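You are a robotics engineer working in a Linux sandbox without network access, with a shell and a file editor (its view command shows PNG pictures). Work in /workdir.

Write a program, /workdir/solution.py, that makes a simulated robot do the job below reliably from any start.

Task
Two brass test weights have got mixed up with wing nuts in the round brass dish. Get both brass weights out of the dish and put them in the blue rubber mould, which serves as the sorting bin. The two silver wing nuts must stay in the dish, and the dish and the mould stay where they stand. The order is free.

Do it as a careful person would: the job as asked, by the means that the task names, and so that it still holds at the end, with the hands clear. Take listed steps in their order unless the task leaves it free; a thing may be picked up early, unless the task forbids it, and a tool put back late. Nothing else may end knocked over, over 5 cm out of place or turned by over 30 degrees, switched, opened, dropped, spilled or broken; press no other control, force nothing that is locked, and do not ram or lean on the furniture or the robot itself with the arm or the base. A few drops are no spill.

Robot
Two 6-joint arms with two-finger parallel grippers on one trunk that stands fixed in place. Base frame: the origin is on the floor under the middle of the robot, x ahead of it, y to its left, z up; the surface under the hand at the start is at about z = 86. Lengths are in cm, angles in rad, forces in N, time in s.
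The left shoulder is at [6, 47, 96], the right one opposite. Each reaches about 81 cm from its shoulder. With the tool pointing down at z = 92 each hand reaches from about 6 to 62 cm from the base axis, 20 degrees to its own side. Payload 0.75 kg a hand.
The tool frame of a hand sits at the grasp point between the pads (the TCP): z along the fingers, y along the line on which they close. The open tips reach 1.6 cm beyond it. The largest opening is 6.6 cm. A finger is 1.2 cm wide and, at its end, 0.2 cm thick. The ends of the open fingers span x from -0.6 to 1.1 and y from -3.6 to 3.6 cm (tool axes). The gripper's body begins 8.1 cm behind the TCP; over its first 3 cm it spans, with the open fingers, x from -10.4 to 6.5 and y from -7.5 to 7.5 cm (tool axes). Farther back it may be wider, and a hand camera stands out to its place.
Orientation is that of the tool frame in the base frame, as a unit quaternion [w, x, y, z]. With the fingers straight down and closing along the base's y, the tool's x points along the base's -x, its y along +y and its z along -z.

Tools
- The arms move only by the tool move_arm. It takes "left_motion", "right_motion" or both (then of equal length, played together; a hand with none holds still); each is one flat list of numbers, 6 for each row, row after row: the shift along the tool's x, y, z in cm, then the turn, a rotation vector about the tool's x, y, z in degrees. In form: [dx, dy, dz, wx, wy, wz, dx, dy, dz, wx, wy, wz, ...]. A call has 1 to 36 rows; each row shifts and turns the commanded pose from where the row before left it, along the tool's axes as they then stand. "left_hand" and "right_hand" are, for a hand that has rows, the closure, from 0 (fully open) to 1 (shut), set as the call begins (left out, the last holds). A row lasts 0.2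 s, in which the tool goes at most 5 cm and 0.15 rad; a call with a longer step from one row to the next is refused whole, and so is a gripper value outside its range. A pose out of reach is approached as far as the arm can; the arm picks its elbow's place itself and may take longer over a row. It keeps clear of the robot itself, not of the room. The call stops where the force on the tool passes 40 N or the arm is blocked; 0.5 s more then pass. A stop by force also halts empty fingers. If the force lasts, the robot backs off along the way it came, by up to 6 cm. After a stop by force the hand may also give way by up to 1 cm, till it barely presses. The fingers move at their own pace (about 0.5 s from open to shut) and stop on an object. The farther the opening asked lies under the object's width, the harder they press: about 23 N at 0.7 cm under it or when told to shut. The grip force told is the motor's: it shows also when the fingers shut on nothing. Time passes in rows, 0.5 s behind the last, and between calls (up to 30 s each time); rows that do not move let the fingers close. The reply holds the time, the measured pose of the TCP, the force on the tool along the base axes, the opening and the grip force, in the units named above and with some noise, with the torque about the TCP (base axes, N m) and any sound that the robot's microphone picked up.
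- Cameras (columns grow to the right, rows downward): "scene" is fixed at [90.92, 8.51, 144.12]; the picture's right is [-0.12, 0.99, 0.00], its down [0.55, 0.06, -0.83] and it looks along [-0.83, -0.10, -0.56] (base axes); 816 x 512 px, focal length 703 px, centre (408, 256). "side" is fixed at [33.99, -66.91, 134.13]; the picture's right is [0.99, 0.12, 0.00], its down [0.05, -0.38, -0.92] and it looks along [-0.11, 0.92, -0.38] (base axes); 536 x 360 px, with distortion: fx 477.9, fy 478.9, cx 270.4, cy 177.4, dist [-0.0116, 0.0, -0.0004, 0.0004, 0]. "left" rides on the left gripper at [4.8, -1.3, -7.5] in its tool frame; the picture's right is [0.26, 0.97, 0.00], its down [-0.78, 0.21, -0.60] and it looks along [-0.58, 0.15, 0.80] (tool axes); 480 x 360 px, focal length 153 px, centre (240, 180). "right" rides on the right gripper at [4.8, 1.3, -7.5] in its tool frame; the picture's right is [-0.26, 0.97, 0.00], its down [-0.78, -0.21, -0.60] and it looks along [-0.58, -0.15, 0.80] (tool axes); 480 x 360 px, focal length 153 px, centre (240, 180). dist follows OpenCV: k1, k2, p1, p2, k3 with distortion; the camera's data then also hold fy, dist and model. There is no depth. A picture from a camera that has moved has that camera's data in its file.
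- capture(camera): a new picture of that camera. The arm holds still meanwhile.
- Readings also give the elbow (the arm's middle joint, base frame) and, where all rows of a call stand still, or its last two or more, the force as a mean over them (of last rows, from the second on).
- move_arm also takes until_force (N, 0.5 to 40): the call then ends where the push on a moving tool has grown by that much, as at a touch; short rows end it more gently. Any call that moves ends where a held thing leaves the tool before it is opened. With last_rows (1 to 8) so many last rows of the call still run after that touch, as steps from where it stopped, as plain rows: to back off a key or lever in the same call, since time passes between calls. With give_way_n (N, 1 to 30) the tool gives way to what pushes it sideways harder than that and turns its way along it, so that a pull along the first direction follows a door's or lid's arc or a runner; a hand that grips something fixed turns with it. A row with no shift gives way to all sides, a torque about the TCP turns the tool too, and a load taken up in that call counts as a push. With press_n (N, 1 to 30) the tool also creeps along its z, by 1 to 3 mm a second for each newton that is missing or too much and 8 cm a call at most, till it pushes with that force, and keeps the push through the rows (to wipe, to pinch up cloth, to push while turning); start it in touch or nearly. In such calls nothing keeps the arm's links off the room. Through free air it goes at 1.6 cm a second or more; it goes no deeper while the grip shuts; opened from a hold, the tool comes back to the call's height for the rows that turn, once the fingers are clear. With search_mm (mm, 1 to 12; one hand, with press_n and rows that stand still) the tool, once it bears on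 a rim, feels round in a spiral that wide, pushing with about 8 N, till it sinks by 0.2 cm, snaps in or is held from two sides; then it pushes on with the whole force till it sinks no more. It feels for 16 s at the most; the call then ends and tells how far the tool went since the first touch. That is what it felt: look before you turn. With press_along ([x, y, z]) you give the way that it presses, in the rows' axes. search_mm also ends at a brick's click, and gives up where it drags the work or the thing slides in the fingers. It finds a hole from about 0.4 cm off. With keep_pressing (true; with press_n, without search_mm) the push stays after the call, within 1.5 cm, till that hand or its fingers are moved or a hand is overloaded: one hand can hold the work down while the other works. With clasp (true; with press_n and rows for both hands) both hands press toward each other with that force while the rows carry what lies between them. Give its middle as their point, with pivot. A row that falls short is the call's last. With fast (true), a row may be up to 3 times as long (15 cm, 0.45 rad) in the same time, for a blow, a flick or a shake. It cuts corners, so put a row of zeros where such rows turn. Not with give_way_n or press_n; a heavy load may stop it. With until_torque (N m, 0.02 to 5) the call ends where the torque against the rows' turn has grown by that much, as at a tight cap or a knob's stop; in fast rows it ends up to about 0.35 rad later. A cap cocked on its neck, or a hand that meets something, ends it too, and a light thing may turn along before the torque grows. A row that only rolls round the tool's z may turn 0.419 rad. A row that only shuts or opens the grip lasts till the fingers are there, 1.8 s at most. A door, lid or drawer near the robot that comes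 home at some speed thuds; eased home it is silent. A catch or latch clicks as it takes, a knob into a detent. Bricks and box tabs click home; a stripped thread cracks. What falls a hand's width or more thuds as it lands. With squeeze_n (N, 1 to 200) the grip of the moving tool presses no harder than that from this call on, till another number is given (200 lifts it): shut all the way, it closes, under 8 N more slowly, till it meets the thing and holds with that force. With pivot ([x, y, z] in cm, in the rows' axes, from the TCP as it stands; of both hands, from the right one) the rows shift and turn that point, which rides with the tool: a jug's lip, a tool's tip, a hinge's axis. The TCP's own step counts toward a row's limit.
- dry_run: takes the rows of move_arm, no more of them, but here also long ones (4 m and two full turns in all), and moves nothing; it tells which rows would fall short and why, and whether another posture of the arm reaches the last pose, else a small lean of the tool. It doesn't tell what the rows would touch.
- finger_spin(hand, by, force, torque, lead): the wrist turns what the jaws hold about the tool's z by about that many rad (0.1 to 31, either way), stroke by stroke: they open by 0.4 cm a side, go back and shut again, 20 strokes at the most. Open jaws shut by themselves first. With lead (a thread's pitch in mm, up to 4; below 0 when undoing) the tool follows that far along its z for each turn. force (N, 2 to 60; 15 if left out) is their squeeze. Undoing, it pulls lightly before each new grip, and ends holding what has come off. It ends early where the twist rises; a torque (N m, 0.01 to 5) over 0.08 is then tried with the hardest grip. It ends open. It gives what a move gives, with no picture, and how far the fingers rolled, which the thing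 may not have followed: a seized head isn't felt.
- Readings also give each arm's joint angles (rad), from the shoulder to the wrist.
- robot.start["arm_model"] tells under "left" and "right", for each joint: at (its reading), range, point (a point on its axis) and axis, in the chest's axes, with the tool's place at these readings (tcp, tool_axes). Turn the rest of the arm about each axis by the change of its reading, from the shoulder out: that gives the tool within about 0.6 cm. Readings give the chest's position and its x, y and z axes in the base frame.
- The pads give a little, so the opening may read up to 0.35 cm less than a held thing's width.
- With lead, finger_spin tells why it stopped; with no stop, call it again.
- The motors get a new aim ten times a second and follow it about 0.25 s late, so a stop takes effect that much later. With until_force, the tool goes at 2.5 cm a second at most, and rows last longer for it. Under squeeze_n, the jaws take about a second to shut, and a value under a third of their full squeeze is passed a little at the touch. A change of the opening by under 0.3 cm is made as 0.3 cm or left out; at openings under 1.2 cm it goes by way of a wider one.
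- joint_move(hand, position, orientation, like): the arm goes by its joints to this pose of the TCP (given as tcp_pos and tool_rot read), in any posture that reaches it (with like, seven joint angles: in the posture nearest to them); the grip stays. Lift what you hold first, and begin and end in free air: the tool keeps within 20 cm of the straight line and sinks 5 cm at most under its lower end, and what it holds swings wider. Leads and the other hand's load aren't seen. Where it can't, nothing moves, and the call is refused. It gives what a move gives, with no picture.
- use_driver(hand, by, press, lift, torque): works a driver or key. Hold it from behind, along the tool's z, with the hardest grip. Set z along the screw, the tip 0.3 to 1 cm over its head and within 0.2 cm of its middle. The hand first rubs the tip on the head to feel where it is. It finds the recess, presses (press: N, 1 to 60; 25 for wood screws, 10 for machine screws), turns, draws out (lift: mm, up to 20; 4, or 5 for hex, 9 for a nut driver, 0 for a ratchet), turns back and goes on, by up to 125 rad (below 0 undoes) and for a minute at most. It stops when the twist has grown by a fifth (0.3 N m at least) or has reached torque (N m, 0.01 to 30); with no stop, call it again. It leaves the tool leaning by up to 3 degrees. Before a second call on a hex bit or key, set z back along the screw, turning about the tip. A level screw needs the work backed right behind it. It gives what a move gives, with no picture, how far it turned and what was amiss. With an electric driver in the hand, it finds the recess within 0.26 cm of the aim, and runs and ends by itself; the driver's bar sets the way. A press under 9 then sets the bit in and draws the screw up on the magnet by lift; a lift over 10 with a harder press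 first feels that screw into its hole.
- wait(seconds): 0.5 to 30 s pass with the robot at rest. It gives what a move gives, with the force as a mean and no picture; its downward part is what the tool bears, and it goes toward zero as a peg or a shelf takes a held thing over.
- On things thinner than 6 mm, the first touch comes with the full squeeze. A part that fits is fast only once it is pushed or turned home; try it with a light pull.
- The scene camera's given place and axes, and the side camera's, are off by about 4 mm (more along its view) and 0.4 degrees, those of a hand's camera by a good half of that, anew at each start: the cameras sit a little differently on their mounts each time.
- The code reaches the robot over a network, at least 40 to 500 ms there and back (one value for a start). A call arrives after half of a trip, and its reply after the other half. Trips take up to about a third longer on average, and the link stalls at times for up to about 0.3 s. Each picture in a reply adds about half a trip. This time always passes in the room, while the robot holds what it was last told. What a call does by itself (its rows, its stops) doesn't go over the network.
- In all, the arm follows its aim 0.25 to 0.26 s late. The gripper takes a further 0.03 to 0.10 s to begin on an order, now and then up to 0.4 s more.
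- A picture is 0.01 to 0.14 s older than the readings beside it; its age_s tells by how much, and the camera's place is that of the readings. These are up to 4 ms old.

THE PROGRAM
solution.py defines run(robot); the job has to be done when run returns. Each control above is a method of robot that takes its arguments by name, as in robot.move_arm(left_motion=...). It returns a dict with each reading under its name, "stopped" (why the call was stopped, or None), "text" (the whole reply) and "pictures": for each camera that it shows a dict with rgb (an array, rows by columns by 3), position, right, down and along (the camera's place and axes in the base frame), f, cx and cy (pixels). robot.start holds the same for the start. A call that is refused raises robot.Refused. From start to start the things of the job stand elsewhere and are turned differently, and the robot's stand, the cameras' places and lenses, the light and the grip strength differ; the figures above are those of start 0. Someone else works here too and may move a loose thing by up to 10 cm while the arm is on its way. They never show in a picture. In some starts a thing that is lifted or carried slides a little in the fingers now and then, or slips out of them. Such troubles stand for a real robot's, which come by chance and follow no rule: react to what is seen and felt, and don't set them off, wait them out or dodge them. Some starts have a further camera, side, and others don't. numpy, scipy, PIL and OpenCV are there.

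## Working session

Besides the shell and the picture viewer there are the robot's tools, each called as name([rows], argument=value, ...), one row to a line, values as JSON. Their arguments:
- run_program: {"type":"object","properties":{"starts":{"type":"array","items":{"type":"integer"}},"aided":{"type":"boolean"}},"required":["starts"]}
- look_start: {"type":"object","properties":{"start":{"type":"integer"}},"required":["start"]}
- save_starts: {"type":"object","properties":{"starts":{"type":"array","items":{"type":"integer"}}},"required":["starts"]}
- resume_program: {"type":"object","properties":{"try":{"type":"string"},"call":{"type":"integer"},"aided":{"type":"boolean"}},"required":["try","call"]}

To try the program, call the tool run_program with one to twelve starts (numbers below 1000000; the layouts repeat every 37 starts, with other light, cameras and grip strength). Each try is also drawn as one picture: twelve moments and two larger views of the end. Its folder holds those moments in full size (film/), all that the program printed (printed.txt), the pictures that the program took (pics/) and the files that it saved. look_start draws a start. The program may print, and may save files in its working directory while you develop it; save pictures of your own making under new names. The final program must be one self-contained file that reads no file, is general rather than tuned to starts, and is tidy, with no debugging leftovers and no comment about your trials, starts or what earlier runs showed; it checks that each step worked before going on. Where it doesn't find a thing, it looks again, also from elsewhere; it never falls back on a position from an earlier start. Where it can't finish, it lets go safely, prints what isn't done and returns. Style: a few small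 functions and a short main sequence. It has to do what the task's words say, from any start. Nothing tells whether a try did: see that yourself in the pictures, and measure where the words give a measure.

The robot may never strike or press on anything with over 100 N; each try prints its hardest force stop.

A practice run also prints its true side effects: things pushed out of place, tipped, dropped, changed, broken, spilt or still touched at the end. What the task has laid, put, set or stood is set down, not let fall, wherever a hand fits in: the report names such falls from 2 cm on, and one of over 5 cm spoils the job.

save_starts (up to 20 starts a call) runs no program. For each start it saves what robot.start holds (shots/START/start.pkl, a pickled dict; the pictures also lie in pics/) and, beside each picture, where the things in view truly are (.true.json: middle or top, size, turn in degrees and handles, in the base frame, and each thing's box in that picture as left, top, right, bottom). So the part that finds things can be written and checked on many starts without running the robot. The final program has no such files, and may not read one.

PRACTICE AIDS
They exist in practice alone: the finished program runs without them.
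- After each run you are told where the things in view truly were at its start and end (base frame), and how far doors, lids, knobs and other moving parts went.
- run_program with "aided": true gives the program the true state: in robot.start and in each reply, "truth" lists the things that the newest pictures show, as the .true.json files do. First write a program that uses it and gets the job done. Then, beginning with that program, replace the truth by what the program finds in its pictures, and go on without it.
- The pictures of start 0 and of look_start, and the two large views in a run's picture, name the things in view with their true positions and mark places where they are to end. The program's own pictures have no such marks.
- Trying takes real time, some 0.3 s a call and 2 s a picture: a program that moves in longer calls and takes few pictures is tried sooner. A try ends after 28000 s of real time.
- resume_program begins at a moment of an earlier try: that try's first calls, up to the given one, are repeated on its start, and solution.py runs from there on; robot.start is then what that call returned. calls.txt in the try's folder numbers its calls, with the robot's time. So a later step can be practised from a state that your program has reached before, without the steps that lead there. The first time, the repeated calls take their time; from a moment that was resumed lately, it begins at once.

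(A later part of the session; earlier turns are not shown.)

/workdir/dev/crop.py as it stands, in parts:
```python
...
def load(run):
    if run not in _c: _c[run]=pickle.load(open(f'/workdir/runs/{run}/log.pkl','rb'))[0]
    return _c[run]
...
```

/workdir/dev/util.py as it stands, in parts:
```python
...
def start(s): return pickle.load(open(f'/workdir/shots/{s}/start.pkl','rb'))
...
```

```bash
cd /workdir; sed -n 520,900p dev/main.py
```

```text
        self.chest, self.tcp = np.array(chest, float), np.array(model["tcp"], float)
        self.tool = Rotation.from_matrix(np.transpose(model["tool_axes"])).as_matrix()

    def forward(self, angles):
        """The tool's position and rotation, and how they change with each joint."""
        rot, shift, axes, points = np.eye(3), self.chest, [], []
        for axis, point, turn in zip(unit(self.axes), self.points, angles - self.at):
            axes.append(rot @ axis)
            points.append(rot @ point + shift)
            step = cv2.Rodrigues(axes[-1] * turn)[0]
            rot, shift = step @ rot, step @ (shift - points[-1]) + points[-1]
        pos = rot @ self.tcp + shift
        return pos, rot @ self.tool, np.c_[np.cross(axes, pos - np.array(points)), axes].T

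    def inverse(self, pos, rot, angles):
        for _ in range(8):
            at, facing, slopes = self.forward(angles)
            step = np.linalg.lstsq(slopes, np.r_[pos - at, turn_between(facing, rot)], rcond=1e-4)[0]
            angles = angles + step / max(abs(step).max() / 0.15, 1)
        return angles


class Arm:
    """One arm. Its poses are true ones: the readings, corrected by the level from its last picture."""

    def __init__(self, robot, name):
        self.robot, self.name, self.reply = robot, name, robot.start
        self.chain = Chain(robot.start["arm_model"][name], robot.start["chest position"])
        self.shoulder = self.chain.chest + self.chain.points[1]
        self.camera = np.array([5.3, 1.3 if name == "right" else -1.3, -8.1])
        self.level, self.holding, self.parked = np.zeros(3), None, False
        self.command, self.leads = self.reading(), LEADS.copy()
        self.mount = mount_error(View(robot.start["pictures"][name]), *self.reading(), self.width)

    @property
    def width(self):
        return self.reply[f"{self.name}_gripper_width"]

    def reading(self):
        rot = Rotation.from_quat(np.roll(self.reply[f"{self.name}_tool_rot"], -1)).as_matrix()
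        return np.array(self.reply[f"{self.name}_tcp_pos"], float), rot

    def angles(self):
        return self.chain.inverse(*self.reading(), np.array(self.reply[f"{self.name}_joint angles"])[self.chain.used])

    def pose(self):
        pos, rot = self.reading()
        return pos + self.level[0] * UP, tilt_of(self.level) @ rot

    def as_read(self, pos, rot):
        return pos - self.level[0] * UP, tilt_of(self.level).T @ rot

    def bearing(self, point):
        return np.arctan2(point[1] - self.shoulder[1], point[0] - self.shoulder[0])

    def wrist(self, pos, rot):
        """Where the wrist is for a pose as read, from the shoulder."""
        return pos - HAND_LENGTH * rot[..., 2] - self.shoulder

    def stretch(self, pos, rot):
        return np.linalg.norm(self.wrist(*self.as_read(pos, rot)), axis=-1)

    def within_reach(self, pos, rot, limit):
        wrist = self.wrist(pos, rot)
        excess = np.linalg.norm(wrist[:2]) - np.sqrt(limit ** 2 - wrist[2] ** 2)
        return pos - max(excess, 0) * unit(wrist * [1, 1, 0])

    def view(self):
        view = View(self.robot.capture(camera=self.name)["pictures"][self.name])
        pos, rot = self.reading()
        view.eye, view.pivot, view.slack = view.eye + rot @ self.mount, pos, np.array([0.4, 0.04, 0.04])
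        for finger in finger_points(self.width, FINGER[:, 0]):
            view = view.without(view.cover(pos + finger @ rot.T), 3)
        return view.levelled(self.level)

    def send(self, rows, **options):
        """Play rows and tell whether they ran out. A stretched arm's own friction can read as a push and stop it."""
        self.reply = self.robot.move_arm(**{f"{self.name}_motion": np.ravel(rows).tolist()}, **options)
        stopped = self.reply["stopped"]
        if stopped:
            self.command = self.reading()
            dbg("    STOP", self.stretch(*self.pose()), stopped, self.reply[f"{self.name}_wrist_force"], self.reply["clock"])  # DBG
        if self.holding and self.width < 0.35:
            self.holding = None
            raise Setback("the weight slipped out")
        if stopped and self.stretch(*self.pose()) < EASY_STRETCH - 1:
            raise Setback(f"the {self.name} arm stopped: {stopped}")
        return not stopped

    def rows_to(self, pos, rot):
        """Rows that take the commanded pose there."""
        start, frame = self.command
        shift, turn = pos - start, turn_between(frame, rot)
        count = int(max(np.linalg.norm(shift) / 4.8, np.linalg.norm(turn) / 0.145)) + 1
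        frames = Rotation.from_rotvec(np.arange(count)[:, None] * turn / count).as_matrix() @ frame
        self.command = pos, rot
        return np.c_[shift @ frames, np.degrees(turn @ frames)] / count

    def glide(self, pos, rot, step):
        """Go straight to a pose as read. Each joint is commanded ahead by what its friction holds it back."""
        start, frame = self.reading()
        turn = turn_between(frame, rot)
        count = int(max(np.linalg.norm(pos - start) / step, np.linalg.norm(turn) / 0.1)) + 1
        limit = max(EASY_STRETCH, np.linalg.norm(self.wrist(start, frame)), np.linalg.norm(self.wrist(pos, rot)))
        angles = since = self.angles()
        lead, way, rows = self.chain.inverse(*self.command, angles) - angles, np.zeros(6), []
        for share in np.arange(1, count + 1) / count:
            place, facing = start + share * (pos - start), cv2.Rodrigues(share * turn)[0] @ frame
            angles = self.chain.inverse(self.within_reach(place, facing, limit), facing, angles)
            moving = abs(angles - since) > 0.002
            way, since = np.where(moving, np.sign(angles - since), way), np.where(moving, angles, since)
            load = np.r_[1, max(apart(self.wrist(place, facing), np.zeros(2)) / 52, 0.4), np.ones(4)]
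            lead = np.select([way < 0, way > 0], load * self.leads, np.clip(lead, *load * self.leads))
            rows.extend(self.rows_to(*self.chain.forward(angles + lead)[:2]))
        self.parked = False
        if all(self.send(rows[first:first + 36]) for first in range(0, len(rows), 36)):
            learned = self.leads + (angles - self.angles()) * (0.4 * abs(way) + 0.2 * np.array([-way, way]))
            self.leads = np.clip(learned, LEADS - LEAD_RANGE, LEADS + LEAD_RANGE)
        MOVES.append((self.name, pos - start, self.reading()[0] - pos, way, angles - self.angles(), self.leads, self.reply["clock"]))  # DBG

    def go(self, pos, rot, step, tolerance, limit=EASY_STRETCH):
        """Glide till the tool is as near to a pose as it reaches, three times at most; tell whether it is."""
        pos, rot = self.as_read(pos, rot)
        pos = self.within_reach(pos, rot, limit)
        for tries in range(4):
            at, facing = self.reading()
            there = np.linalg.norm(pos - at) < tolerance
            if tries and step < 1: dbg("      err", at - pos)  # DBG
            if tries == 3 or there and np.linalg.norm(turn_between(facing, rot)) < 0.02 + tolerance / 10:
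                return there
            self.glide(pos, rot, step)

    def rise(self, z):
        if self.pose()[0][2] < Dish.rim + 2:
            self.withdraw()
        pos, rot = self.pose()
        if pos[2] < z and not self.go(vec(*pos[:2], z), rot, 1.0, 1.0) and self.pose()[0][2] < z - 1.5:
            raise Setback(f"the {self.name} arm cannot rise")

    def safe_height(self, rot):
        """An empty hand crosses over everything. A weight is carried low, just over the rims."""
        if not self.holding:
            return HIGH
        return max(Dish.rim + 1.5 - (self.holding.hull() @ rot[2]).min(), TALLEST + 0.5 - self.camera @ rot[2])

    def travel(self, pos, rot):
        """Cross to above a pose."""
        height = max(self.safe_height(rot), self.safe_height(self.pose()[1]))
        if apart(pos, self.pose()[0]) > 5 or np.linalg.norm(turn_between(self.pose()[1], rot)) > 0.4:
            self.rise(height)
            if not self.go(vec(*pos[:2], max(pos[2], height)), rot, 2.0 if self.holding else 3.0, 2.0):
                raise Setback(f"the {self.name} arm is held up")

    def approach(self, pos, rot, height):
        """Come to a height over a pose. The higher that is, the more the tool may swing out to ease the arm's stretch."""
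        over, hinge = pos + height * way_out(rot), np.cross(heading(self.bearing(pos)), UP)
        swings = Rotation.from_rotvec(np.outer(np.linspace(0, 0.03 * height, 12), hinge)).as_matrix() @ rot
        swing = swings[np.maximum(self.stretch(over, swings), EASY_STRETCH).argmin()]
        self.go(over, swing, 0.9, 0.22 + 0.1 * height, FULL_STRETCH)
        dbg(f"    at +{height}: {self.pose()[0]} stretch {self.stretch(*self.pose()):.2f} t {self.reply['clock']}")  # DBG

    def withdraw(self):
        self.approach(*self.pose(), HOVER)

    def grip(self, width):
        self.holding = None
        self.send(np.zeros((3, 6)), **{f"{self.name}_hand": float(np.clip(1 - width / FULL_OPENING, 0, 1))})

    def park(self):
        if not self.parked and not self.holding:
            place = vec(24, 0.7 * self.shoulder[1], 108)
            self.travel(place, tool_rotation(self.bearing(place), 0.0))
            self.parked = True


# ---------------------------------------------------------------- planning

class Scene:
    """What has been seen: vessels, weights, nuts, and for each cell of the bench how high things may reach there."""
    cells = vec(*np.mgrid[10:91, -60:61], BENCH)

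    def __init__(self):
        self.vessels, self.weights, self.failed_grasps = {}, {}, []
        self.nuts, self.first_headings, self.nuts_in_view = {}, {}, 0
        self.bare, self.tops = np.zeros(self.cells.shape[:2], bool), np.full(self.cells.shape[:2], TALLEST)
        self.clutter = self.tops.copy()  # the tops of what has been there all along

    def cell(self, points):
        index = np.clip(np.round(points[..., :2] - self.cells[0, 0, :2]), 0, np.array(self.bare.shape) - 1).astype(int)
        return index[..., 0], index[..., 1]

    def vessel_at(self, point):
        return next((vessel for vessel in self.vessels.values() if vessel.outside(point) < 0), None)

    def floor_at(self, point):
        vessel = self.vessel_at(point)
        return vessel.floor if vessel else BENCH

    def missing(self):
        return [name for name in SIZES if name not in self.weights]

    def unsorted(self):
        return [weight for weight in self.weights.values() if not isinstance(self.vessel_at(weight.middle), Mould)]

    def turned_nuts(self):
        return [nut for nut in self.nuts.values() if abs(nut.axis @ self.first_headings[nut.name]) < np.cos(0.44)]

    def update(self, vessel):
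        """Take a vessel's new pose; what was in it goes along."""
        old = self.vessels.get(type(vessel), vessel)
        for things in (self.weights, self.nuts):
            things.update({t.name: t.moved(vessel.middle - old.middle) for t in things.values() if old.outside(t.middle) < 0})
        self.vessels[type(vessel)] = vessel

    def hidden(self, view):
        return np.any([view.cover(vessel.hull()) for vessel in self.vessels.values()], 0)

    def only(self, view, vessel):
        """The view cut down to the inside of a vessel or, for None, to the open bench."""
        return view.without(~view.cover(vessel.contour(vessel.rim, vessel.wall + 0.15)) if vessel else self.hidden(view), 1)

    def wood(self, view):
        seeds = [vessel.contour(BENCH, -gap) for vessel in self.vessels.values() for gap in (2, 4, 6)]
        return find_bench(self.only(view, None), np.concatenate(seeds + [self.cells[self.bare][::10]]))

    def chart(self, view):
        """Lower the tops wherever the view looks past them onto the bench or a vessel."""
        wood = self.wood(view)
        for height in range(0, 14, 2):
            low = wood | self.hidden(view) if BENCH + height > Dish.rim else wood
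            low = ndimage.binary_erosion(ndimage.binary_closing(low, iterations=2), iterations=3)
            self.tops = np.minimum(self.tops, np.where(view.shows(low, self.cells + height * UP), BENCH + height, TALLEST))
        self.clutter = np.minimum(self.clutter, self.tops)

    def chart_anew(self, views):
        """Chart the bench from the fixed cameras. Nothing stands on the vessels or before the bench's edge."""
        on_vessel = np.any([vessel.outside(self.cells) < 1.5 for vessel in self.vessels.values()], 0)
        self.bare = np.any([view.shows(self.wood(view), self.cells) for view in views], 0)
        bench = cv2.fillConvexPoly(np.zeros(self.bare.shape), cv2.convexHull(cv2.findNonZero(np.uint8(self.bare | on_vessel))), 1)
        self.tops = np.select([on_vessel, (np.cumsum(bench, 0) < 4) & bench.any(0)], [Dish.rim, BENCH], TALLEST)
        for view in views:
            self.chart(view)

    def note_nuts(self, view):
        """Each nut in view is taken for the known one next to it. A hidden one stays where it was last seen."""
        def shifts(names):
            return sum(apart(nut.middle, self.nuts[name].middle) if name in self.nuts else 3 for name, nut in zip(names, found))

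        found = find_nuts(self.only(view, self.vessels[Dish]), self.vessels[Dish])
        for name, nut in zip(min(NUTS, NUTS[::-1], key=shifts), found):
            self.nuts[name] = replace(nut, name=name)
            self.first_headings.setdefault(name, nut.axis)
        self.nuts_in_view = len(found)

    def uncovered(self, view, vessel):
        """The view of a vessel's inside or of the bench, without the weights that are known."""
        view = self.only(view, vessel)
        for weight in self.weights.values():
            view = view.without(view.cover(weight.hull()))
        return view

    def look_into(self, view, vessel):
        """Note the missing weights that a view shows in a vessel."""
        places = disc(vessel.middle, 6, 0.33)
        places = places[vessel.outside(places) < -vessel.wall - 0.9]
        self.weights.update((w.name, w) for w in find_weights(self.uncovered(view, vessel), self.missing(), places, vessel.floor))

    def recount(self, view, vessel):
        """Find the weights in a vessel anew. One that is hidden from this view stays where it was last seen."""
        before = [self.weights.pop(w.name) for w in list(self.weights.values()) if vessel.outside(w.middle) < 0]
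        self.look_into(view, vessel)
        for old in before:
            replaced = any(w.name == old.name or apart(w.middle, old.middle) < 1.5 for w in self.weights.values())
            if not replaced and self.uncovered(view, vessel).shows(1, old.hull()).mean() < 0.7:
                self.weights[old.name] = old

    def strays(self, view, near, reach):
        """What looks like a missing weight on the bench near a point, with no clutter in the line of sight."""
        view, places = self.uncovered(view, None), vec(*disc(near, reach, 0.33).T, BENCH + 1.2)
        places = places[view.shows(view.masks["brass"] & ~self.wood(view), places)]
        sight = at_height(places[:, None], view.eye, np.arange(BENCH + 1, TALLEST))
        clear = (ndimage.maximum_filter(self.clutter, 4)[self.cell(sight)] < np.maximum(sight[..., 2], Dish.rim) + 0.5).all(1)
        on_bench = ndimage.binary_dilation(self.bare, iterations=6)[self.cell(places)]
        return find_weights(view, self.missing(), places[clear & on_bench, :2], BENCH)

    def gap(self, points, camera, target, name):
        """The least gap from each set of points, and from each camera's housing, to all but the named thing."""
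        z, things = points[..., 2], [*self.weights.values(), *self.nuts.values()]
        gaps = [z - self.floor_at(target) + 0.4] + [thing.gap(points) for thing in things if thing.name != name]
        for vessel in self.vessels.values():
            outside, beside = vessel.outside(points), abs(vessel.outside(camera) + vessel.wall / 2) - vessel.wall / 2
            gaps.append(np.maximum(-outside - vessel.wall if vessel.outside(target) < 0 else outside, z - vessel.rim))
            gaps.append(np.maximum(beside, camera[..., 2] - vessel.rim) - 1.1 + 0 * z)
        return np.min(gaps, axis=(0, 2))

    def risk(self, arm, pos, rot, width, thing, goal=None):
        """What speaks against each tool pose at a thing, or with it at a goal: a long stretch and tight gaps."""
        pos, rot, load = pos[:, None], rot[:, None], [] if goal is None else [thing.hull()]
        fingers = FINGER_BACKS + np.sign(FINGER_BACKS) * vec(0, width[:, None] / 2, 0)
        fingers, body, camera = (pos + turned(rot, part) for part in (fingers, HAND_BODY, arm.camera))
        gap = self.gap(np.concatenate([fingers, body] + load, 1), camera, goal if load else thing.middle, thing.name)
        upper = np.concatenate([fingers[:, 8::9], body, camera - UP], 1)
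        tall = np.clip(ndimage.maximum_filter(self.tops, 3)[self.cell(upper)] - np.maximum(upper[..., 2], BENCH + 6), 0, 2).sum(1)
        stretch = arm.stretch(pos, rot)[:, 0]
        self.info = f"gap {gap[0]:.2f} tall {tall[0]:.1f} stretch {stretch[0]:.1f} pos {pos[0, 0]}"  # DBG
        return (10 * np.maximum(0.8 - gap, 0) ** 2 + 2 * np.log1p(tall)
                + 0.25 * np.maximum(stretch - 56.5, 0) ** 2 + 8 * np.maximum(stretch - 58.2, 0) ** 2)

    def handover_spot(self, arms):
        """A bare place on the bench that both arms reach well, or None."""
        room = ndimage.distance_transform_edt(self.bare)
        gap = np.min([vessel.outside(self.cells) for vessel in self.vessels.values()], 0)
        reach = np.max([apart(self.cells, arm.shoulder) for arm in arms], 0)
        cost = (np.maximum(reach - 58, 0) / 5) ** 2 + 0.3 * np.maximum(9 - room, 0) ** 2 + 0.3 * np.maximum(7 - gap, 0) ** 2
        cost[room < 3.5] = np.inf
        dbg(f"    handover {self.cells.reshape(-1, 3)[cost.argmin()]} cost {cost.min():.1f} room {room.ravel()[cost.argmin()]:.1f} gap {gap.ravel()[cost.argmin()]:.1f}")  # DBG
        return self.cells.reshape(-1, 3)[cost.argmin()] if np.isfinite(cost.min()) else None


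# A grasp: yaw from the arm's bearing, pitch, play of the opening, depth of the fingertips, place across them, roll.
GRASP = [(-1.9, 1.9), (-0.6, 1.0), (0.6, 1.7), (0.55, 2.1), (-0.3, 1.1), (-0.6, 0.6)]
KNOB_GRASP = GRASP[:3] + [(-1, -1)] + GRASP[4:]  # a depth below zero stands for the knob
# A set-down: yaw, pitch, play, height over the floor, x and y from the mould's middle.
SET_DOWN = [(-1.6, 1.6), (-0.6, 1.0), (0.6, 1.2), (0.2, 3.5), (-4.5, 4.5), (-4.5, 4.5)]
# A pinch on a nut's wing: yaw, pitch, opening, roll, and by its sign which wing.
PINCH = [(-1.9, 1.9), (-0.6, 1.0), (1.6, 3.2), (-0.15, 0.15), (-1, 1)]


def optimise(cost, limits, near=None):
    """The least cost within the limits, or near a point, and where it lies; each round varies the best points so far."""
    random, (low, high) = np.random.default_rng(0), np.transpose(limits)
    if near is not None:
        low, high = np.clip([near - 0.12 * (high - low), near + 0.12 * (high - low)], low, high)
    points = random.uniform(low, high, (2000, len(low)))
    for _ in range(28 if near is None else 12):
        best = points[np.argsort(cost(points))[:20]]
        parents, one, other = random.choice(best, (3, 400))
        jumps = 0.5 * (high - low) * 0.02 ** random.random((400, 1)) * random.normal(size=parents.shape)
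        children = parents + (one - other) * random.random((400, 1)) + jumps * (random.random(parents.shape) < 0.3)
        points = np.r_[best, np.clip(children, low, high)]
    return cost(points[:1])[0], points[0]


def cheapest(plans):
    return min(plans, key=lambda plan: plan[0])


def grasp_pose(arm, weight, grasp):
    """The tool's position and rotation, and the weight's width between the fingers."""
    yaw, pitch, _, depth, across, roll = grasp.T[:len(GRASP)]
    rot = tool_rotation(arm.bearing(weight.middle) + yaw, pitch, 0 if weight.upright else roll)
    _, body, height = SIZES[weight.name]
    if np.all(depth < 0):
        return weight.middle + (height - body / 2) * UP - turned(rot, vec(across, 0, FINGERTIP - 0.5)), rot, 2 * KNOB
    reach = rot[..., 1] @ (weight.hull() - weight.middle).T
    top, tips = body / 2 if weight.upright else 0.3, vec(across, -(reach.max(-1) + reach.min(-1)) / 2, FINGERTIP)
    return weight.middle + (top - depth)[..., None] * way_out(rot) - turned(rot, tips), rot, np.ptp(reach, axis=-1)


def set_down_pose(scene, arm, held, spot, set_down):
    """The tool's position and rotation that put a held weight at a spot on the bench or, for None, in the mould."""
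    yaw, pitch, _, drop, x, y = set_down.T
    middle = scene.vessels[Mould].middle if spot is None else spot
    rot = tool_rotation(arm.bearing(middle) + yaw, pitch)
    hull = held.moved(0, rot).hull()
    foot = vec(hull[..., 0].mean(-1), hull[..., 1].mean(-1), hull[..., 2].min(-1))
    return middle + vec(x * (spot is None), y * (spot is None), drop) - foot, rot


def set_down_cost(scene, arm, held, span, spot, set_downs):
    yaw, pitch, play, drop, x, y = set_downs.T
    pos, rot = set_down_pose(scene, arm, held, spot, set_downs)
    weight = held.moved(pos, rot)
    lean = np.arccos(np.clip(weight.axis[:, 2], -1, 1))
    others = [w.middle for w in scene.weights.values() if w.name != held.name and w not in scene.unsorted()]
    crowding = 0 if spot is not None else 4 - apart(others[0], weight.middle) if others else 2.3 - np.hypot(x, y)
    return (scene.risk(arm, pos, rot, span + play, weight, scene.vessels[Mould].middle if spot is None else spot)
            + 0.2 * yaw ** 2 + (pitch / 0.6) ** 2 - 2 * (play - 1.2) + 1.5 * drop + 8 * np.maximum(drop - 1.2, 0) ** 2
            + (np.minimum(lean, abs(lean - np.pi / 2) + 0.1) / 0.2) ** 2 + np.maximum(crowding, 0) ** 2)
```

```bash
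cd /workdir; sed -n 900,1290p dev/main.py
```

```text
def trip_cost(scene, arm, weight, spot, trips):
    """The cost of each grasp together with its set-down. A lying weight is best taken across, else by its ends."""
    grasps, set_downs = np.hsplit(trips, [len(GRASP)])
    yaw, pitch, play, depth, across, roll = grasps.T
    pos, rot, span = grasp_pose(arm, weight, grasps)
    radius, body, _ = SIZES[weight.name]
    endwise = (rot[..., 1] @ weight.axis) ** 2
    deepest, narrow = (body - 0.45, 1) if weight.upright else (radius - 0.15, 0.15 + endwise)
    shallow = np.where(depth < 0, 7, 2.5 * (deepest - depth) ** 2 + 15 * np.maximum(1.1 - depth, 0) ** 2)
    cost = (scene.risk(arm, pos, rot, span + play, weight) + 0.2 * yaw ** 2 + (pitch / 0.6) ** 2 + (roll / 0.3) ** 2
            + 2 * (1.7 - play) ** 2 + 20 * np.maximum(1.0 - play, 0) ** 2 + shallow
            + 30 * narrow * (across - 0.4) ** 2 + 100 * endwise * (1 - endwise) + 3 * endwise)
    for middle, facing in scene.failed_grasps:
        cost += 5 * (apart(middle, weight.middle) < 2) * np.exp(-((rot - facing) ** 2).sum((1, 2)) / 0.3)
    scene.info1 = scene.info  # DBG
    return cost + set_down_cost(scene, arm, weight.in_hand(pos, rot), span, spot, set_downs)


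def plan_trip(scene, arm, weight, spot, near=None):
    """The best trip and its cost. Where room or reach is short, a standing weight is taken by its knob."""
    cost, trip = cheapest(optimise(lambda trips: trip_cost(scene, arm, weight, spot, trips), grasp + SET_DOWN, near)
                          for grasp in ([GRASP, KNOB_GRASP] if weight.upright else [GRASP]))
    if cost < 60: dbg(f"    trip {arm.name} to {spot} cost {cost:.1f}: {np.degrees(trip[[0, 1, 5]]).round()} {trip[2:5]} {scene.info1} -> {np.degrees(trip[6:8]).round()} {trip[8:]} {scene.info}")  # DBG
    return cost, trip


def plan_set_down(scene, arm, spot, near=None):
    cost, way = optimise(lambda ways: set_down_cost(scene, arm, arm.holding, arm.width + 0.1, spot, ways), SET_DOWN, near)
    dbg(f"    set down {arm.name} at {spot} cost {cost:.1f}: {np.degrees(way[:2]).round()} {way[2:]} {scene.info}")  # DBG
    return cost, way


def plan_route(scene, arms, weight):
    """The arm, its trip and, where the weight is better taken anew from the bench, the spot for that."""
    routes = [(*plan_trip(scene, arm, weight, None), arm, None) for arm in arms]
    spot = scene.handover_spot(arms) if cheapest(routes)[0] > 10 else None
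    if spot is not None and apart(spot, weight.middle) > 5:
        for arm in arms:
            cost, trip = plan_trip(scene, arm, weight, spot)
            if cost < HOPELESS:
                held = weight.in_hand(*grasp_pose(arm, weight, trip)[:2])
                landed = held.moved(*set_down_pose(scene, arm, held, spot, trip[len(GRASP):])).resting(BENCH)
                routes.append((cost + 6 + min(plan_trip(scene, other, landed, None)[0] for other in arms), trip, arm, spot))
    cost, trip, arm, spot = cheapest(routes)
    dbg("    ROUTE", arm.name, spot, [round(float(r[0]), 1) for r in routes])  # DBG
    if cost > HOPELESS:
        raise Setback(f"no arm can bring the {weight.name} weight to the mould")
    return arm, trip, spot


def pinch_pose(arm, nut, pinch):
    yaw, pitch, _, roll, wing = pinch.T
    rot = tool_rotation(arm.bearing(nut.middle) + yaw, pitch, roll)
    return nut.middle + 1.35 * np.sign(wing)[..., None] * nut.axis - turned(rot, vec(0.4, 0, FINGERTIP)), rot


def pinch_cost(scene, arm, nut, pinches):
    """Shutting fingers turn a wing their own way, unless it stands too far across them."""
    yaw, pitch, opening, roll, _ = pinches.T
    pos, rot = pinch_pose(arm, nut, pinches)
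    turn, rest = (np.arcsin(abs(rot[..., 1] @ unit(axis))) for axis in (nut.axis, scene.first_headings[nut.name]))
    return (scene.risk(arm, pos, rot, opening, replace(nut, name="wing")) + 0.2 * yaw ** 2 + (pitch / 0.6) ** 2
            + (roll / 0.2) ** 2 + (3.2 - opening) ** 2 + 15 * rest + 300 * np.maximum(turn - 0.6, 0) ** 2)


def plan_pinch(scene, arms, nut):
    """The arm and the pinch that turn a nut back toward its first heading."""
    cost, pinch, arm = cheapest((*optimise(lambda pinches: pinch_cost(scene, arm, nut, pinches), PINCH), arm) for arm in arms)
    pinch_cost(scene, arm, nut, pinch[None]); dbg(f"    PINCH {nut.middle} {nut.axis} {arm.name} cost {cost:.1f} {pinch} {scene.info}")  # DBG
    if cost > HOPELESS / 3:
        raise Setback("no arm can turn the wing nut back")
    return arm, pinch


# ---------------------------------------------------------------- the job

class Job:
    def __init__(self, robot):
        self.robot, self.scene = robot, Scene()
        self.arms = [Arm(robot, name) for name in HANDS]
        self.cameras = [name for name in robot.start["pictures"] if name not in HANDS]
        self.clue = None  # where a weight was last seen or held

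    def holder(self):
        return next((arm for arm in self.arms if arm.holding), None)

    def nearest_arm(self, point):
        return min(self.arms, key=lambda arm: apart(arm.shoulder, point))

    def take_turn(self, arm):
        for other in self.arms:
            if other is not arm:
                other.park()

    def fixed_views(self):
        self.take_turn(None)
        return [View(self.robot.capture(camera=name)["pictures"][name]) for name in self.cameras]

    def overlook(self, arm, point, side):
        """Bring the hand's camera to where it looks down on the point, from the given side."""
        self.take_turn(arm)
        if arm.width < FULL_OPENING - 0.5:
            arm.rise(BENCH + 9)
            arm.grip(FULL_OPENING)
        yaw, pitches = arm.bearing(point) + side, np.linspace(0.15, 0.5, 8)
        pos = vec(*point[:2], TALLEST - 1 if self.scene.vessel_at(point) else HIGH - 1) - 4 * heading(yaw)
        rot = tool_rotation(yaw, pitches[arm.stretch(pos, tool_rotation(yaw, pitches)) < EASY_STRETCH].min(initial=0.5))
        arm.travel(pos, rot)
        arm.go(pos, rot, 1.5, 1.0)

    def views_of_bench(self, fixed):
        """The fixed views, then as many from the hands as are asked for."""
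        yield from fixed
        for y in () if self.holder() else (0, -14, 14):
            point = WORK_MIDDLE + [0, y, 0]
            self.overlook(self.nearest_arm(point), point, 0)
            yield self.nearest_arm(point).view()

    def survey(self):
        """Find the dish and the mould, and chart the bench round them."""
        fixed = self.fixed_views()
        for kind in (Dish, Mould):
            anywhere = kind(np.r_[WORK_MIDDLE[:2], kind.turns[0]])
            found = (find_vessel(view, anywhere, WORK_RADIUS)[0] for view in self.views_of_bench(fixed))
            vessel = next(filter(None, found), self.scene.vessels.get(kind))
            if not vessel:
                raise Setback(f"the {kind.name} is not in sight")
            self.scene.update(vessel)
        self.scene.chart_anew(fixed)
        if self.clue is None:
            self.clue = self.scene.vessels[Dish].middle

    def look(self, arm, point, reach):
        """A hand picture, levelled against the vessel next to a point, and that vessel if it is seen within the reach."""
        known = min(self.scene.vessels.values(), key=lambda vessel: vessel.outside(point))
        vessel, view = None, arm.view()
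        if view.eye[2] > known.rim + 2.5:
            vessel, view = find_vessel(view, known, reach)
        if vessel:
            self.scene.update(vessel)
            arm.level = view.level
        LOG.append((known.name, {k: v for k, v in view.__dict__.items() if k in ("rgb", "f", "centre", "eye", "axes", "pivot", "level")}, arm.name, arm.pose(), arm.width, [v.pose for v in self.scene.vessels.values()]))  # DBG
        return view, vessel

    def inspect(self, arm, point, side=0.0):
        """Look for the missing weights at a point. What is seen off to the side is looked at again from above."""
        scene = self.scene
        for _ in range(3):
            expected = scene.vessel_at(point)
            point = expected.middle if expected else point
            dbg(f"  inspect {expected and expected.name} {point} {arm.name} {side} missing {scene.missing()}")  # DBG
            self.overlook(arm, point, side)
            view, vessel = self.look(arm, point, 13)
            if expected and not vessel:
                return
            if expected and apart(vessel.middle, point) > 3:
                point = vessel.middle
                continue
            if expected:
                scene.chart(view)
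                if isinstance(vessel, Dish):
                    scene.note_nuts(view)
                scene.recount(view, vessel)
            for weight in scene.strays(view, point, 14)[:1]:
                if expected or apart(weight.middle, point) > 2.5:
                    point = weight.middle
                    break
                scene.weights[weight.name] = weight
            else:
                return

    def search(self):
        """Look for the missing weights with all cameras; from other sides too, unless there is other work to do first."""
        scene = self.scene
        for side in np.roll(SIDES, len(scene.failed_grasps)):
            points = sorted((vessel.middle for vessel in scene.vessels.values()), key=lambda point: apart(point, self.clue))
            self.visit(points if scene.vessel_at(self.clue) else [self.clue] + points, side)
            for view in self.fixed_views() if scene.missing() else ():
                for vessel, levelled in [find_vessel(view, known, 3.5) for known in scene.vessels.values()]:
                    if vessel:
                        scene.update(vessel)
                        scene.look_into(levelled, vessel)
                self.visit([weight.middle for weight in scene.strays(view, WORK_MIDDLE, WORK_RADIUS)], side)
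            if scene.unsorted():
                break

    def visit(self, points, side):
        for point in points:
            if self.scene.missing():
                self.inspect(self.nearest_arm(point), point, side)

    def follow(self, arm, weight, first):
        """The weight in a new hand picture."""
        scene, inside = self.scene, self.scene.vessel_at(weight.middle)
        view, vessel = self.look(arm, weight.middle, 3.5)
        if first and vessel and isinstance(inside, Dish):
            scene.note_nuts(view)
        expected = scene.weights[weight.name]
        view = scene.only(view, scene.vessel_at(expected.middle))
        if not first and view.shows(1, expected.hull()).mean() < 0.6:
            dbg("      hidden")  # DBG
            return expected
        seen = track_weight(view, expected, 1.6 if first and not inside else 0.6, 0.1 if vessel else 0.3, 0.02 if weight.upright else 0.1)
        if seen.score < GOOD_MATCH - 0.1 or first and inside and not vessel:
            raise Setback(f"the {weight.name} weight is no longer where it was")
        scene.weights[weight.name] = seen
        return seen

    def come_down(self, arm, weight, trip, spot):
        """Bring the open fingers round a weight in steps, with a look after each; give the weight and trip as they then are."""
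        arm.travel(*grasp_pose(arm, weight, trip)[:2])
        for height in DESCENT + (0.0,):
            pos, rot, span = grasp_pose(arm, weight, trip)
            if height > 1 and abs(arm.width - span - trip[2]) > 0.3:
                arm.grip(span + trip[2])
            if np.linalg.norm(arm.pose()[0] - pos) > 0.25:
                arm.approach(pos, rot, height)
                weight = self.follow(arm, weight, height == HOVER)
            if height == HOVER:
                trip = plan_trip(self.scene, arm, weight, spot, trip)[1]
        return weight, trip

    def pick(self, arm, weight, trip, spot):
        """Grip a weight and lift it."""
        self.take_turn(arm)
        self.clue = weight.middle
        self.scene.failed_grasps.append((weight.middle, grasp_pose(arm, weight, trip)[1]))
        weight, trip = self.come_down(arm, weight, trip, spot)
        pos, _, span = grasp_pose(arm, weight, trip)
        opening, miss, held = arm.width, arm.pose()[0] - pos, weight.in_hand(*arm.pose())
        dbg(f"    miss {miss}")  # DBG
        if apart(miss, np.zeros(2)) > 0.6 or miss[2] > max(trip[3] - 0.4, 0.35):
            raise Setback("the fingers did not get round the weight")
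        arm.grip(0)
        dbg(f"    gripped {arm.width} span {span:.2f} held {held.middle} {held.axis}")  # DBG
        if abs(arm.width - span + 0.1) > 0.5:
            arm.grip(opening)
            raise Setback("the grip missed the weight")
        del self.scene.weights[weight.name], self.scene.failed_grasps[-1]
        for name, (radius, _, _) in SIZES.items():  # the grip tells the two apart better than a picture does
            if abs(arm.width - 2 * radius + 0.1) < 0.1:
                held.name = name
                self.scene.weights.pop(name, None)
        arm.holding = held.moved(vec(0, -held.hull()[:, 1].max() / 2 - held.hull()[:, 1].min() / 2, 0))
        arm.withdraw()

    def check_hold(self, arm, view):
        """See how the weight sits in the fingers."""
        seen = track_weight(view, arm.holding.moved(*arm.pose()), 0.4, 0.3, 0.15)
        if seen.score > GOOD_MATCH:
            arm.holding = seen.in_hand(*arm.pose())
        dbg(f"    hold {arm.holding.middle} {arm.holding.axis} width {arm.width}")  # DBG

    def put(self, arm, spot):
        """Lower the held weight in steps to a spot on the bench or, for None, into the mould, and let go."""
        scene = self.scene
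        self.take_turn(arm)
        cost, way = plan_set_down(scene, arm, spot)
        if spot is None and cost > HOPELESS / 2:
            spot = scene.handover_spot(self.arms)
            cost, way = plan_set_down(scene, arm, spot)
        if cost > HOPELESS:
            raise Setback("there is no place to set the weight down")
        arm.travel(*set_down_pose(scene, arm, arm.holding, spot, way))
        for height in DESCENT:
            arm.approach(*set_down_pose(scene, arm, arm.holding, spot, way), height)
            view, vessel = self.look(arm, scene.vessels[Mould].middle if spot is None else spot, 3.5) if height else (arm.view(), True)
            if spot is None and not vessel and height > 1:
                raise Setback("the mould is no longer where it was")
            self.check_hold(arm, view)
            if height > 1:
                way = plan_set_down(scene, arm, spot, way)[1]
        weight = arm.holding.moved(*arm.pose())
        fall = weight.hull()[:, 2].min() - scene.floor_at(weight.middle)
        dbg(f"    release at {weight.middle} {weight.axis} fall {fall:.2f}")  # DBG
        if fall > way[3] + 1.0 or spot is None and scene.vessels[Mould].outside(weight.middle) > -1.2:
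            raise Setback("the weight did not get down to its place")
        arm.grip(arm.width + 0.1 + way[2])
        arm.withdraw()
        if spot is None:
            scene.weights[weight.name] = weight.resting(Mould.floor)
        self.clue = weight.middle
        self.inspect(arm, weight.middle)

    def sort_weights(self):
        """Carry weights till none is found outside the mould."""
        for _ in range(ATTEMPTS):
            arm, spot = self.holder(), None
            if not arm:
                self.search()
                if not self.scene.unsorted():
                    return
                weight = max(self.scene.unsorted(), key=lambda w: (not self.scene.vessel_at(w.middle), w.score))
                dbg(f"TRIP {weight.name} {weight.middle} {weight.axis}")  # DBG
                arm, trip, spot = plan_route(self.scene, self.arms, weight)
                self.pick(arm, weight, trip, spot)
            self.put(arm, spot)

    def turn_back(self, nut):
        """Come down on a wing of a nut in steps and pinch it, without lifting the nut."""
        arm, pinch = plan_pinch(self.scene, self.arms, nut)
        self.take_turn(arm)
        arm.travel(*pinch_pose(arm, nut, pinch))
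        arm.grip(pinch[2])
        for height in DESCENT:
            arm.approach(*pinch_pose(arm, nut, pinch), height)
            view, dish = self.look(arm, nut.middle, 3.5)
            if dish:
                self.scene.note_nuts(view)
            seen = self.scene.nuts[nut.name]
            if apart(seen.middle, nut.middle) > 2.5 or abs(seen.axis @ nut.axis) < 0.9 or height == HOVER and not dish:
                raise Setback("the wing nut is no longer where it was")
            nut = replace(nut, middle=seen.middle)
        arm.grip(0)
        dbg(f"    pinched {arm.width}")  # DBG
        arm.grip(pinch[2])
        arm.withdraw()

    def check_nuts(self):
        """Look into the dish till both nuts are seen lying as they did; turn back one that was knocked round."""
        for side in 3 * SIDES:
            middle = self.scene.vessels[Dish].middle
            self.inspect(self.nearest_arm(middle), middle, side)
            if self.scene.turned_nuts():
                self.turn_back(self.scene.turned_nuts()[0])
            elif self.scene.nuts_in_view == len(NUTS):
                return

    def back_off(self):
        """Lift the hands clear and forget what may have changed."""
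        for arm in self.arms:
            if not arm.parked:
                self.clue = arm.pose()[0]
                with suppress(Setback):
                    arm.rise(arm.safe_height(arm.pose()[1]))
        for weight in () if self.holder() else self.scene.unsorted():
            del self.scene.weights[weight.name]

    def let_go(self, arm):
        """Stand a weight that can't be brought home on the bench, or else lower it where it is till it rests."""
        with suppress(Setback):
            self.put(arm, self.scene.handover_spot(self.arms))
        if arm.holding:
            pos, rot = arm.pose()
            drop = arm.holding.moved(pos, rot).hull()[:, 2].min() - self.scene.floor_at(pos)
            with suppress(Setback):
                arm.go(pos - drop * UP, rot, 0.5, 0.5)
            arm.grip(arm.width + 1.0)

    def finish(self):
        with suppress(Setback):
            if self.holder():
                self.let_go(self.holder())
        for arm in self.arms:
            with suppress(Setback):
                arm.park()
        left = self.scene.missing() + [weight.name for weight in self.scene.unsorted()]
        print(f"Not seen in the mould: the {' and the '.join(left)} weight." if left else "Both weights are in the mould.")
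        if self.scene.turned_nuts() or self.scene.nuts_in_view < len(NUTS):
            print("Not seen lying in the dish as before: a wing nut.")


def run(robot):
    job = Job(robot)
    for _ in range(ATTEMPTS):
        try:
            job.survey()
            job.sort_weights()
            job.check_nuts()
            break
        except (Setback, robot.Refused) as setback:
            print(f"Looking again: {setback}.")
            dbg("SETBACK", setback)  # DBG
            job.back_off()
    job.finish()


_run = run  # DBG
def run(robot):  # DBG
    try: _run(robot)  # DBG
    finally: pickle.dump((LOG, MOVES), open("log.pkl", "wb")); open("dbg.txt", "w").write("\n".join(TEXT) + "\n")  # DBG
```

```bash
cd /workdir; cat runs/023_start50/dbg.txt | cut -c1-200 | sed -n 150,260p
```

```text
    trip left to None cost 5.8: [18. 30. -0.] [1.63 0.95 0.59] gap 0.71 tall 0.0 stretch 57.9 pos [ 38.27 -11.33  88.13] -> [26. 26.] [1.15 1.07 2.28 1.5 ] gap 0.51 tall 0.0 stretch 55.3 pos [49.31  2
    trip right to None cost 10.5: [-90.  22.   2.] [1.52 0.89 0.65] gap 0.78 tall 0.0 stretch 49.7 pos [ 38.47 -11.56  88.24] -> [22. 26.] [0.65 1.46 0.47 1.92] gap 0.34 tall 0.0 stretch 58.2 pos [48.
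    ROUTE right None [27.9, 15.2, 39.7, 16.3]
      err [ 0.25 -0.03 -0.13]
    at +6.5: [45.18 -7.14 94.59] stretch 52.67 t 198.3
      mould [47.43  0.34  1.08] level -0.02 [-0.1 -1. ] score 0.99
      track small by [ 0.28 -0.52 -0.11] axis [ 0.84 -0.54 -0.  ] score 0.43
SETBACK the small weight is no longer where it was
      dish [ 59.55 -16.19] level 0.39 [0.5 0.1] score 1.01
      mould [47.09  1.4   1.07] level 0.28 [0.2 0.1] score 0.93
  inspect None [45.18 -7.14 94.71] right -0.9 missing ['small']
      mould [47.2   0.45  1.09] level 0.21 [ 0.8 -0.2] score 1.07
      found [0.4, 0.6] small [44.19 -7.11 87.1 ] [-0.82  0.57 -0.  ]
TRIP small [44.19 -7.11 87.1 ] [-0.82  0.57 -0.  ]
    trip left to None cost 23.1: [-57.  46.   5.] [1.68 1.04 0.5 ] gap 0.07 tall 0.0 stretch 58.2 pos [44.05 -6.19 87.8 ] -> [18. 16.] [0.63 1.19 0.32 1.61] gap 0.42 tall 0.0 stretch 57.1 pos [47.45  
    trip right to None cost 19.2: [ 9. 56. -0.] [1.7  0.82 0.47] gap 0.66 tall 0.0 stretch 38.1 pos [43.18 -7.7  87.86] -> [24. 27.] [0.62 1.53 0.14 1.7 ] gap 0.02 tall 0.0 stretch 57.1 pos [47.37  1.
    handover [ 39. -12.  86.] cost 6.4 room 6.0 gap 8.3
    trip left to [ 39. -12.  86.] cost 19.1: [-57.  45.   5.] [1.7  1.05 0.48] gap 0.07 tall 0.0 stretch 58.3 pos [44.06 -6.18 87.77] -> [ 5. 34.] [ 1.2   0.3   2.25 -2.77] gap 0.70 tall 0.0 stretch 5
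    trip left to None cost 9.2: [-8. 34.  0.] [1.53 0.92 0.43] gap 0.64 tall 0.0 stretch 56.8 pos [ 38.98 -11.42  88.05] -> [20. 15.] [0.93 1.31 0.27 1.74] gap 0.47 tall 0.0 stretch 57.4 pos [47.37  2
    trip right to None cost 9.2: [-24.  22.   1.] [1.53 0.92 0.56] gap 0.72 tall 0.0 stretch 43.4 pos [ 39.59 -11.78  88.17] -> [ 7. 24.] [0.77 1.4  0.68 0.94] gap 0.24 tall 0.0 stretch 57.9 pos [48.2
    trip right to [ 39. -12.  86.] cost 7.8: [ 9. 49. -0.] [1.7  0.94 0.45] gap 0.56 tall 0.0 stretch 40.0 pos [43.27 -7.57 87.85] -> [-3. -0.] [ 1.2   0.32 -3.97 -1.08] gap 0.72 tall 0.0 stretch 49.9
    trip left to None cost 6.3: [15. 33. -2.] [1.7  0.94 0.59] gap 0.66 tall 0.0 stretch 57.9 pos [ 39.24 -12.21  88.12] -> [30. 27.] [1.15 1.24 1.13 1.94] gap 0.60 tall 0.0 stretch 55.2 pos [48.73  2
    trip right to None cost 9.9: [-92.  22.   1.] [1.7  0.87 0.4 ] gap 0.73 tall 0.0 stretch 50.1 pos [ 39.33 -12.35  88.16] -> [11. 25.] [0.63 1.47 0.7  1.15] gap 0.29 tall 0.0 stretch 57.9 pos [48.1
    ROUTE right None [23.1, 19.2, 34.3, 20.1]
      err [0.27 0.03 0.8 ]
    at +6.5: [43.45 -7.67 95.16] stretch 39.27 t 229.0
      mould [48.42  0.83  1.08] level 0.15 [-0.5  0.4] score 0.89
      track small by [ 0.59 -0.22  0.09] axis [-0.64  0.77  0.03] score 0.48
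    trip right to None cost 21.8: [-8. 45.  2.] [1.69 0.82 0.42] gap 0.71 tall 0.0 stretch 41.0 pos [43.84 -7.47 88.11] -> [22. 27.] [0.64 1.53 0.33 1.86] gap -0.04 tall 0.0 stretch 57.8 pos [48.8   2
      err [ 0.   -0.24  2.56]
      err [-0.22  0.6   1.97]
      err [-0.1   0.66  2.14]
    at +3.0: [43.79 -6.87 93.25] stretch 40.20 t 234.9
      mould [47.49  0.73  1.14] level 0.11 [-0.7  0.6] score 0.91
      hidden
      err [0.11 1.07 3.37]
      err [-0.22  1.69  3.4 ]
      err [-0.1   1.2   2.74]
    at +1.0: [43.75 -6.29 91.85] stretch 40.05 t 241.4
      hidden
      err [0.15 0.95 2.22]
      err [-0.12  1.53  2.52]
      err [0.15 1.26 2.27]
    at +0.0: [43.99 -6.21 90.38] stretch 40.17 t 247.3
      hidden
      err [0.28 1.13 2.16]
      err [0.27 1.12 2.15]
      err [0.33 1.07 2.16]
    at +0.0: [44.17 -6.4  90.27] stretch 40.09 t 252.6
      hidden
    miss [0.33 1.07 2.16]
SETBACK the fingers did not get round the weight
      err [-1.73  0.68  1.4 ]
      err [-0.91  0.62  2.13]
      err [-0.85  0.64  2.2 ]
    at +6.5: [43.31 -5.75 98.97] stretch 40.46 t 258.9
SETBACK the right arm is held up
SETBACK the right arm is held up
SETBACK the right arm is held up
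SETBACK the right arm is held up
SETBACK the right arm is held up
SETBACK the right arm is held up
SETBACK the right arm is held up
SETBACK the right arm is held up
SETBACK the right arm is held up
SETBACK the right arm is held up
SETBACK the right arm is held up
SETBACK the right arm is held up
SETBACK the right arm is held up
SETBACK the right arm is held up
SETBACK the right arm is held up
SETBACK the right arm is held up
SETBACK the right arm is held up
```

```bash
cd /workdir; python3 - <<'E'
import pickle, numpy as np, glob
np.set_printoptions(precision=3, suppress=True, linewidth=200)
s=pickle.load(open(glob.glob('shots/0/start.pkl')[0],'rb'))
m=s['arm_model']['right']
for k in m: print(k, m[k])
LOG,MOVES=pickle.load(open('runs/023_start50/log.pkl','rb'))
for mv in MOVES:
    if 215<mv[-1]<300: print(mv[0], mv[1], mv[2], mv[3], (mv[4]*1000).round(), mv[-1])
E
ls runs/023_start50; tail -60 runs/023_start50/calls.txt | cut -c1-250 | head -20
```

```text
at [0.88, 0.16912, 0.0, 1.23569, -0.00017, 1.75039, 0.87965]
range [[-3.05433, 3.05433], [-1.81514, 1.22173], [0.0, 0.0], [0.03491, 3.10669], [-3.05433, 3.05433], [-1.8326, 2.19911], [-3.05433, 3.05433]]
point [[6.0, -47.0, -4.81], [6.0, -47.0, 0.0], [6.0, -47.0, 0.0], [12.96, -38.58, 28.57], [25.53, -23.38, 31.87], [31.81, -15.78, 33.52], [31.72, -15.89, 23.05]]
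axis [[0.0, 0.0, 1.0], [-0.7707, 0.6372, 0.0], [0.0, 0.0, 0.0], [-0.7707, 0.6372, 0.0], [0.6284, 0.7602, 0.1651], [-0.7707, 0.6372, -0.0001], [-0.0087, -0.0106, -0.9999]]
slides [False, False, False, False, False, False, False]
tcp [31.65, -15.99, 13.55]
tool_axes [[-1.0, 0.0006, 0.0079], [0.0005, 0.9999, -0.0106], [-0.0079, -0.0106, -0.9999]]
right [ 2.159 -1.093  0.639] [ 0.061  0.073 -0.859] [-1. -1.  1.  1. -1. -1.] [  0. -16.   2.   2.  -4.   8.] 224.8
right [-0.062 -0.073 -7.289] [0.272 0.033 0.799] [ 0.  1.  1.  1. -1. -1.] [  3.  10.   6. -10.  -1.  11.] 229.0
right [ 0.438  0.137 -3.992] [ 0.002 -0.237  2.562] [ 1.  1. -1. -1.  1.  1.] [   64.    65.   -75. -1534.   156.  1692.] 231.7
right [-0.002  0.237 -2.562] [-0.218  0.603  1.972] [ 1.  1. -1. -1.  1.  1.] [   50.    41.   -65. -1834.   165.  2013.] 233.9
right [ 0.218 -0.603 -1.972] [-0.098  0.663  2.142] [ 1.  1. -1. -1.  1.  1.] [   51.    41.   -60. -1770.   163.  1966.] 234.9
right [ 0.064 -0.618 -4.096] [0.106 1.068 3.366] [ 1.  1. -1. -1.  1.  1.] [   53.    52.   -48. -3123.    93.  3317.] 237.7
right [-0.106 -1.068 -3.366] [-0.224  1.688  3.396] [ 1.  1. -1.  1. -1. -1.] [  50.   46.  -44.   83. -268.  113.] 239.4
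right [ 0.224 -1.688 -3.396] [-0.104  1.198  2.736] [ 1.  1. -1.  1. -1. -1.] [  49.   41.  -46.   84. -236.   95.] 241.4
right [ 0.087 -1.176 -3.735] [0.153 0.946 2.215] [ 1.  1. -1.  1. -1. -1.] [  52.   31.  -44. -356. -230.  537.] 243.8
right [-0.153 -0.946 -2.215] [-0.117  1.526  2.515] [ 1.  1. -1.  1.  1. -1.] [   50.    30.   -43.  2866.    38. -2666.] 245.6
right [ 0.117 -1.526 -2.515] [0.153 1.256 2.265] [ 1.  1. -1.  1.  1. -1.] [   54.    26.   -34.  2938.    60. -2727.] 247.3
right [-0.153 -1.256 -2.265] [0.283 1.126 2.155] [ 1.  1. -1.  1.  1. -1.] [   54.    24.   -36.  2830.    62. -2620.] 249.5
right [-0.283 -1.126 -2.155] [0.273 1.116 2.145] [ 1.  1. -1.  1.  1. -1.] [   53.    24.   -38.  2781.    60. -2570.] 251.0
right [-0.273 -1.116 -2.145] [0.333 1.066 2.155] [ 1.  1. -1.  1.  1. -1.] [   56.    24.   -38.  2829.    58. -2624.] 252.6
right [-0.008  0.007  6.5  ] [-1.732  0.683  1.4  ] [ 0. -1. -1. -1.  1.  1.] [   54.    26.   -55. -1100.  -165.  1279.] 255.8
right [ 1.732 -0.683 -1.4  ] [-0.912  0.623  2.13 ] [ 1.  1. -1. -1. -1.  1.] [   60.    26.   -51. -1227.  -153.  1404.] 257.4
right [ 0.912 -0.623 -2.13 ] [-0.852  0.643  2.2  ] [ 1.  1. -1. -1. -1.  1.] [   61.    26.   -49. -1236.  -154.  1416.] 258.9
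right [0.    0.    3.533] [-1.74  -0.27   1.747] [ 0. -1. -1. -1.  1.  1.] [  64.   23.  -43. -283. -232.  447.] 260.7
right [ 1.74   0.27  -1.747] [-1.59  -0.29   1.927] [ 1.  1. -1. -1. -1.  1.] [  66.   24.  -42. -295. -229.  467.] 262.3
right [ 1.59   0.29  -1.927] [-1.48  -0.29   2.047] [ 1.  1. -1. -1. -1.  1.] [  66.   24.  -41. -306. -228.  481.] 263.8
right [-17.83  -26.853   3.453] [ 4.62  -4.337 -1.203] [-1. -1. -1. -1.  1.  1.] [325.  54. -92. -85. 201. 539.] 267.6
right [-4.62   4.337  1.203] [ 4.4   -4.977 -1.553] [ 1.  1. -1. -1.  1.  1.] [329.  40. -89. -63. 169. 538.] 269.2
right [-4.4    4.977  1.553] [ 4.23  -4.797 -1.463] [ 1.  1. -1. -1.  1.  1.] [315.  45. -89. -57. 168. 528.] 270.8
right [-4.23   4.797  1.463] [ 4.3   -4.867 -1.423] [ 1.  1. -1. -1.  1.  1.] [322.  46. -89. -60. 171. 533.] 272.5
right [-4.3    4.867  1.423] [ 4.24  -5.017 -1.313] [ 1.  1. -1. -1.  1.  1.] [328.  51. -89. -62. 167. 540.] 274.0
right [-4.24   5.017  1.313] [ 4.04  -4.667 -1.403] [ 1.  1. -1. -1.  1.  1.] [308.  48. -89. -58. 163. 523.] 275.6
right [-4.04   4.667  1.403] [ 4.32  -4.797 -1.483] [ 1.  1. -1. -1.  1.  1.] [319.  43. -89. -60. 171. 529.] 277.1
right [-4.32   4.797  1.483] [ 4.4   -4.977 -1.483] [ 1.  1. -1. -1.  1.  1.] [322.  43. -89. -54. 172. 530.] 278.7
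right [-4.4    4.977  1.483] [ 4.36  -4.867 -1.433] [ 1.  1. -1. -1.  1.  1.] [323.  46. -89. -61. 173. 534.] 280.4
right [-4.36   4.867  1.433] [ 4.32  -5.007 -1.403] [ 1.  1. -1. -1.  1.  1.] [324.  46. -88. -56. 168. 529.] 282.0
right [-4.32   5.007  1.403] [ 4.25  -4.957 -1.373] [ 1.  1. -1. -1.  1.  1.] [323.  50. -90. -59. 170. 533.] 283.5
right [-4.25   4.957  1.373] [ 4.1   -4.747 -1.383] [ 1.  1. -1. -1.  1.  1.] [309.  46. -87. -54. 161. 521.] 285.1
right [-4.1    4.747  1.383] [ 4.34  -4.827 -1.413] [ 1.  1. -1. -1.  1.  1.] [318.  39. -83. -57. 164. 530.] 286.7
right [-4.34   4.827  1.413] [ 4.46  -4.847 -1.313] [ 1.  1. -1. -1.  1.  1.] [318.  41. -82. -54. 169. 527.] 288.4
right [-4.46   4.847  1.313] [ 4.36  -4.797 -1.353] [ 1.  1. -1. -1.  1.  1.] [317.  38. -80. -57. 162. 531.] 289.9
right [-4.36   4.797  1.353] [ 4.36  -4.947 -1.223] [ 1.  1. -1. -1.  1.  1.] [323.  45. -82. -57. 164. 537.] 291.5
right [-4.36   4.947  1.223] [ 4.31  -4.917 -1.183] [ 1.  1. -1. -1.  1.  1.] [320.  46. -81. -56. 163. 530.] 293.2
right [-4.31   4.917  1.183] [ 4.41  -4.797 -1.213] [ 1.  1. -1. -1.  1.  1.] [317.  43. -80. -56. 167. 524.] 295.0
right [-4.41   4.797  1.213] [ 4.49  -4.757 -1.253] [ 1.  1. -1. -1.  1.  1.] [321.  42. -82. -61. 172. 535.] 296.6
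right [-4.49   4.757  1.253] [ 4.35  -4.787 -1.213] [ 1.  1. -1. -1.  1.  1.] [314.  45. -81. -54. 167. 528.] 298.3
right [-4.35   4.787  1.213] [ 4.35  -4.767 -1.223] [ 1.  1. -1. -1.  1.  1.] [316.  45. -82. -58. 167. 526.] 299.8
calls.txt
dbg.txt
film
film.png
log.pkl
pics
printed.txt
solution.py
135 255.8 s move_arm
136 257.4 s move_arm
137 258.9 s move_arm
138 260.7 s move_arm
139 262.3 s move_arm
140 263.8 s move_arm
141 267.6 s move_arm
142 269.2 s move_arm
143 270.8 s move_arm
144 272.5 s move_arm
145 274.0 s move_arm
146 275.6 s move_arm
147 277.1 s move_arm
148 278.7 s move_arm
149 280.4 s move_arm
150 282.0 s move_arm
151 283.5 s move_arm
152 285.1 s move_arm
153 286.7 s move_arm
154 288.4 s move_arm
```

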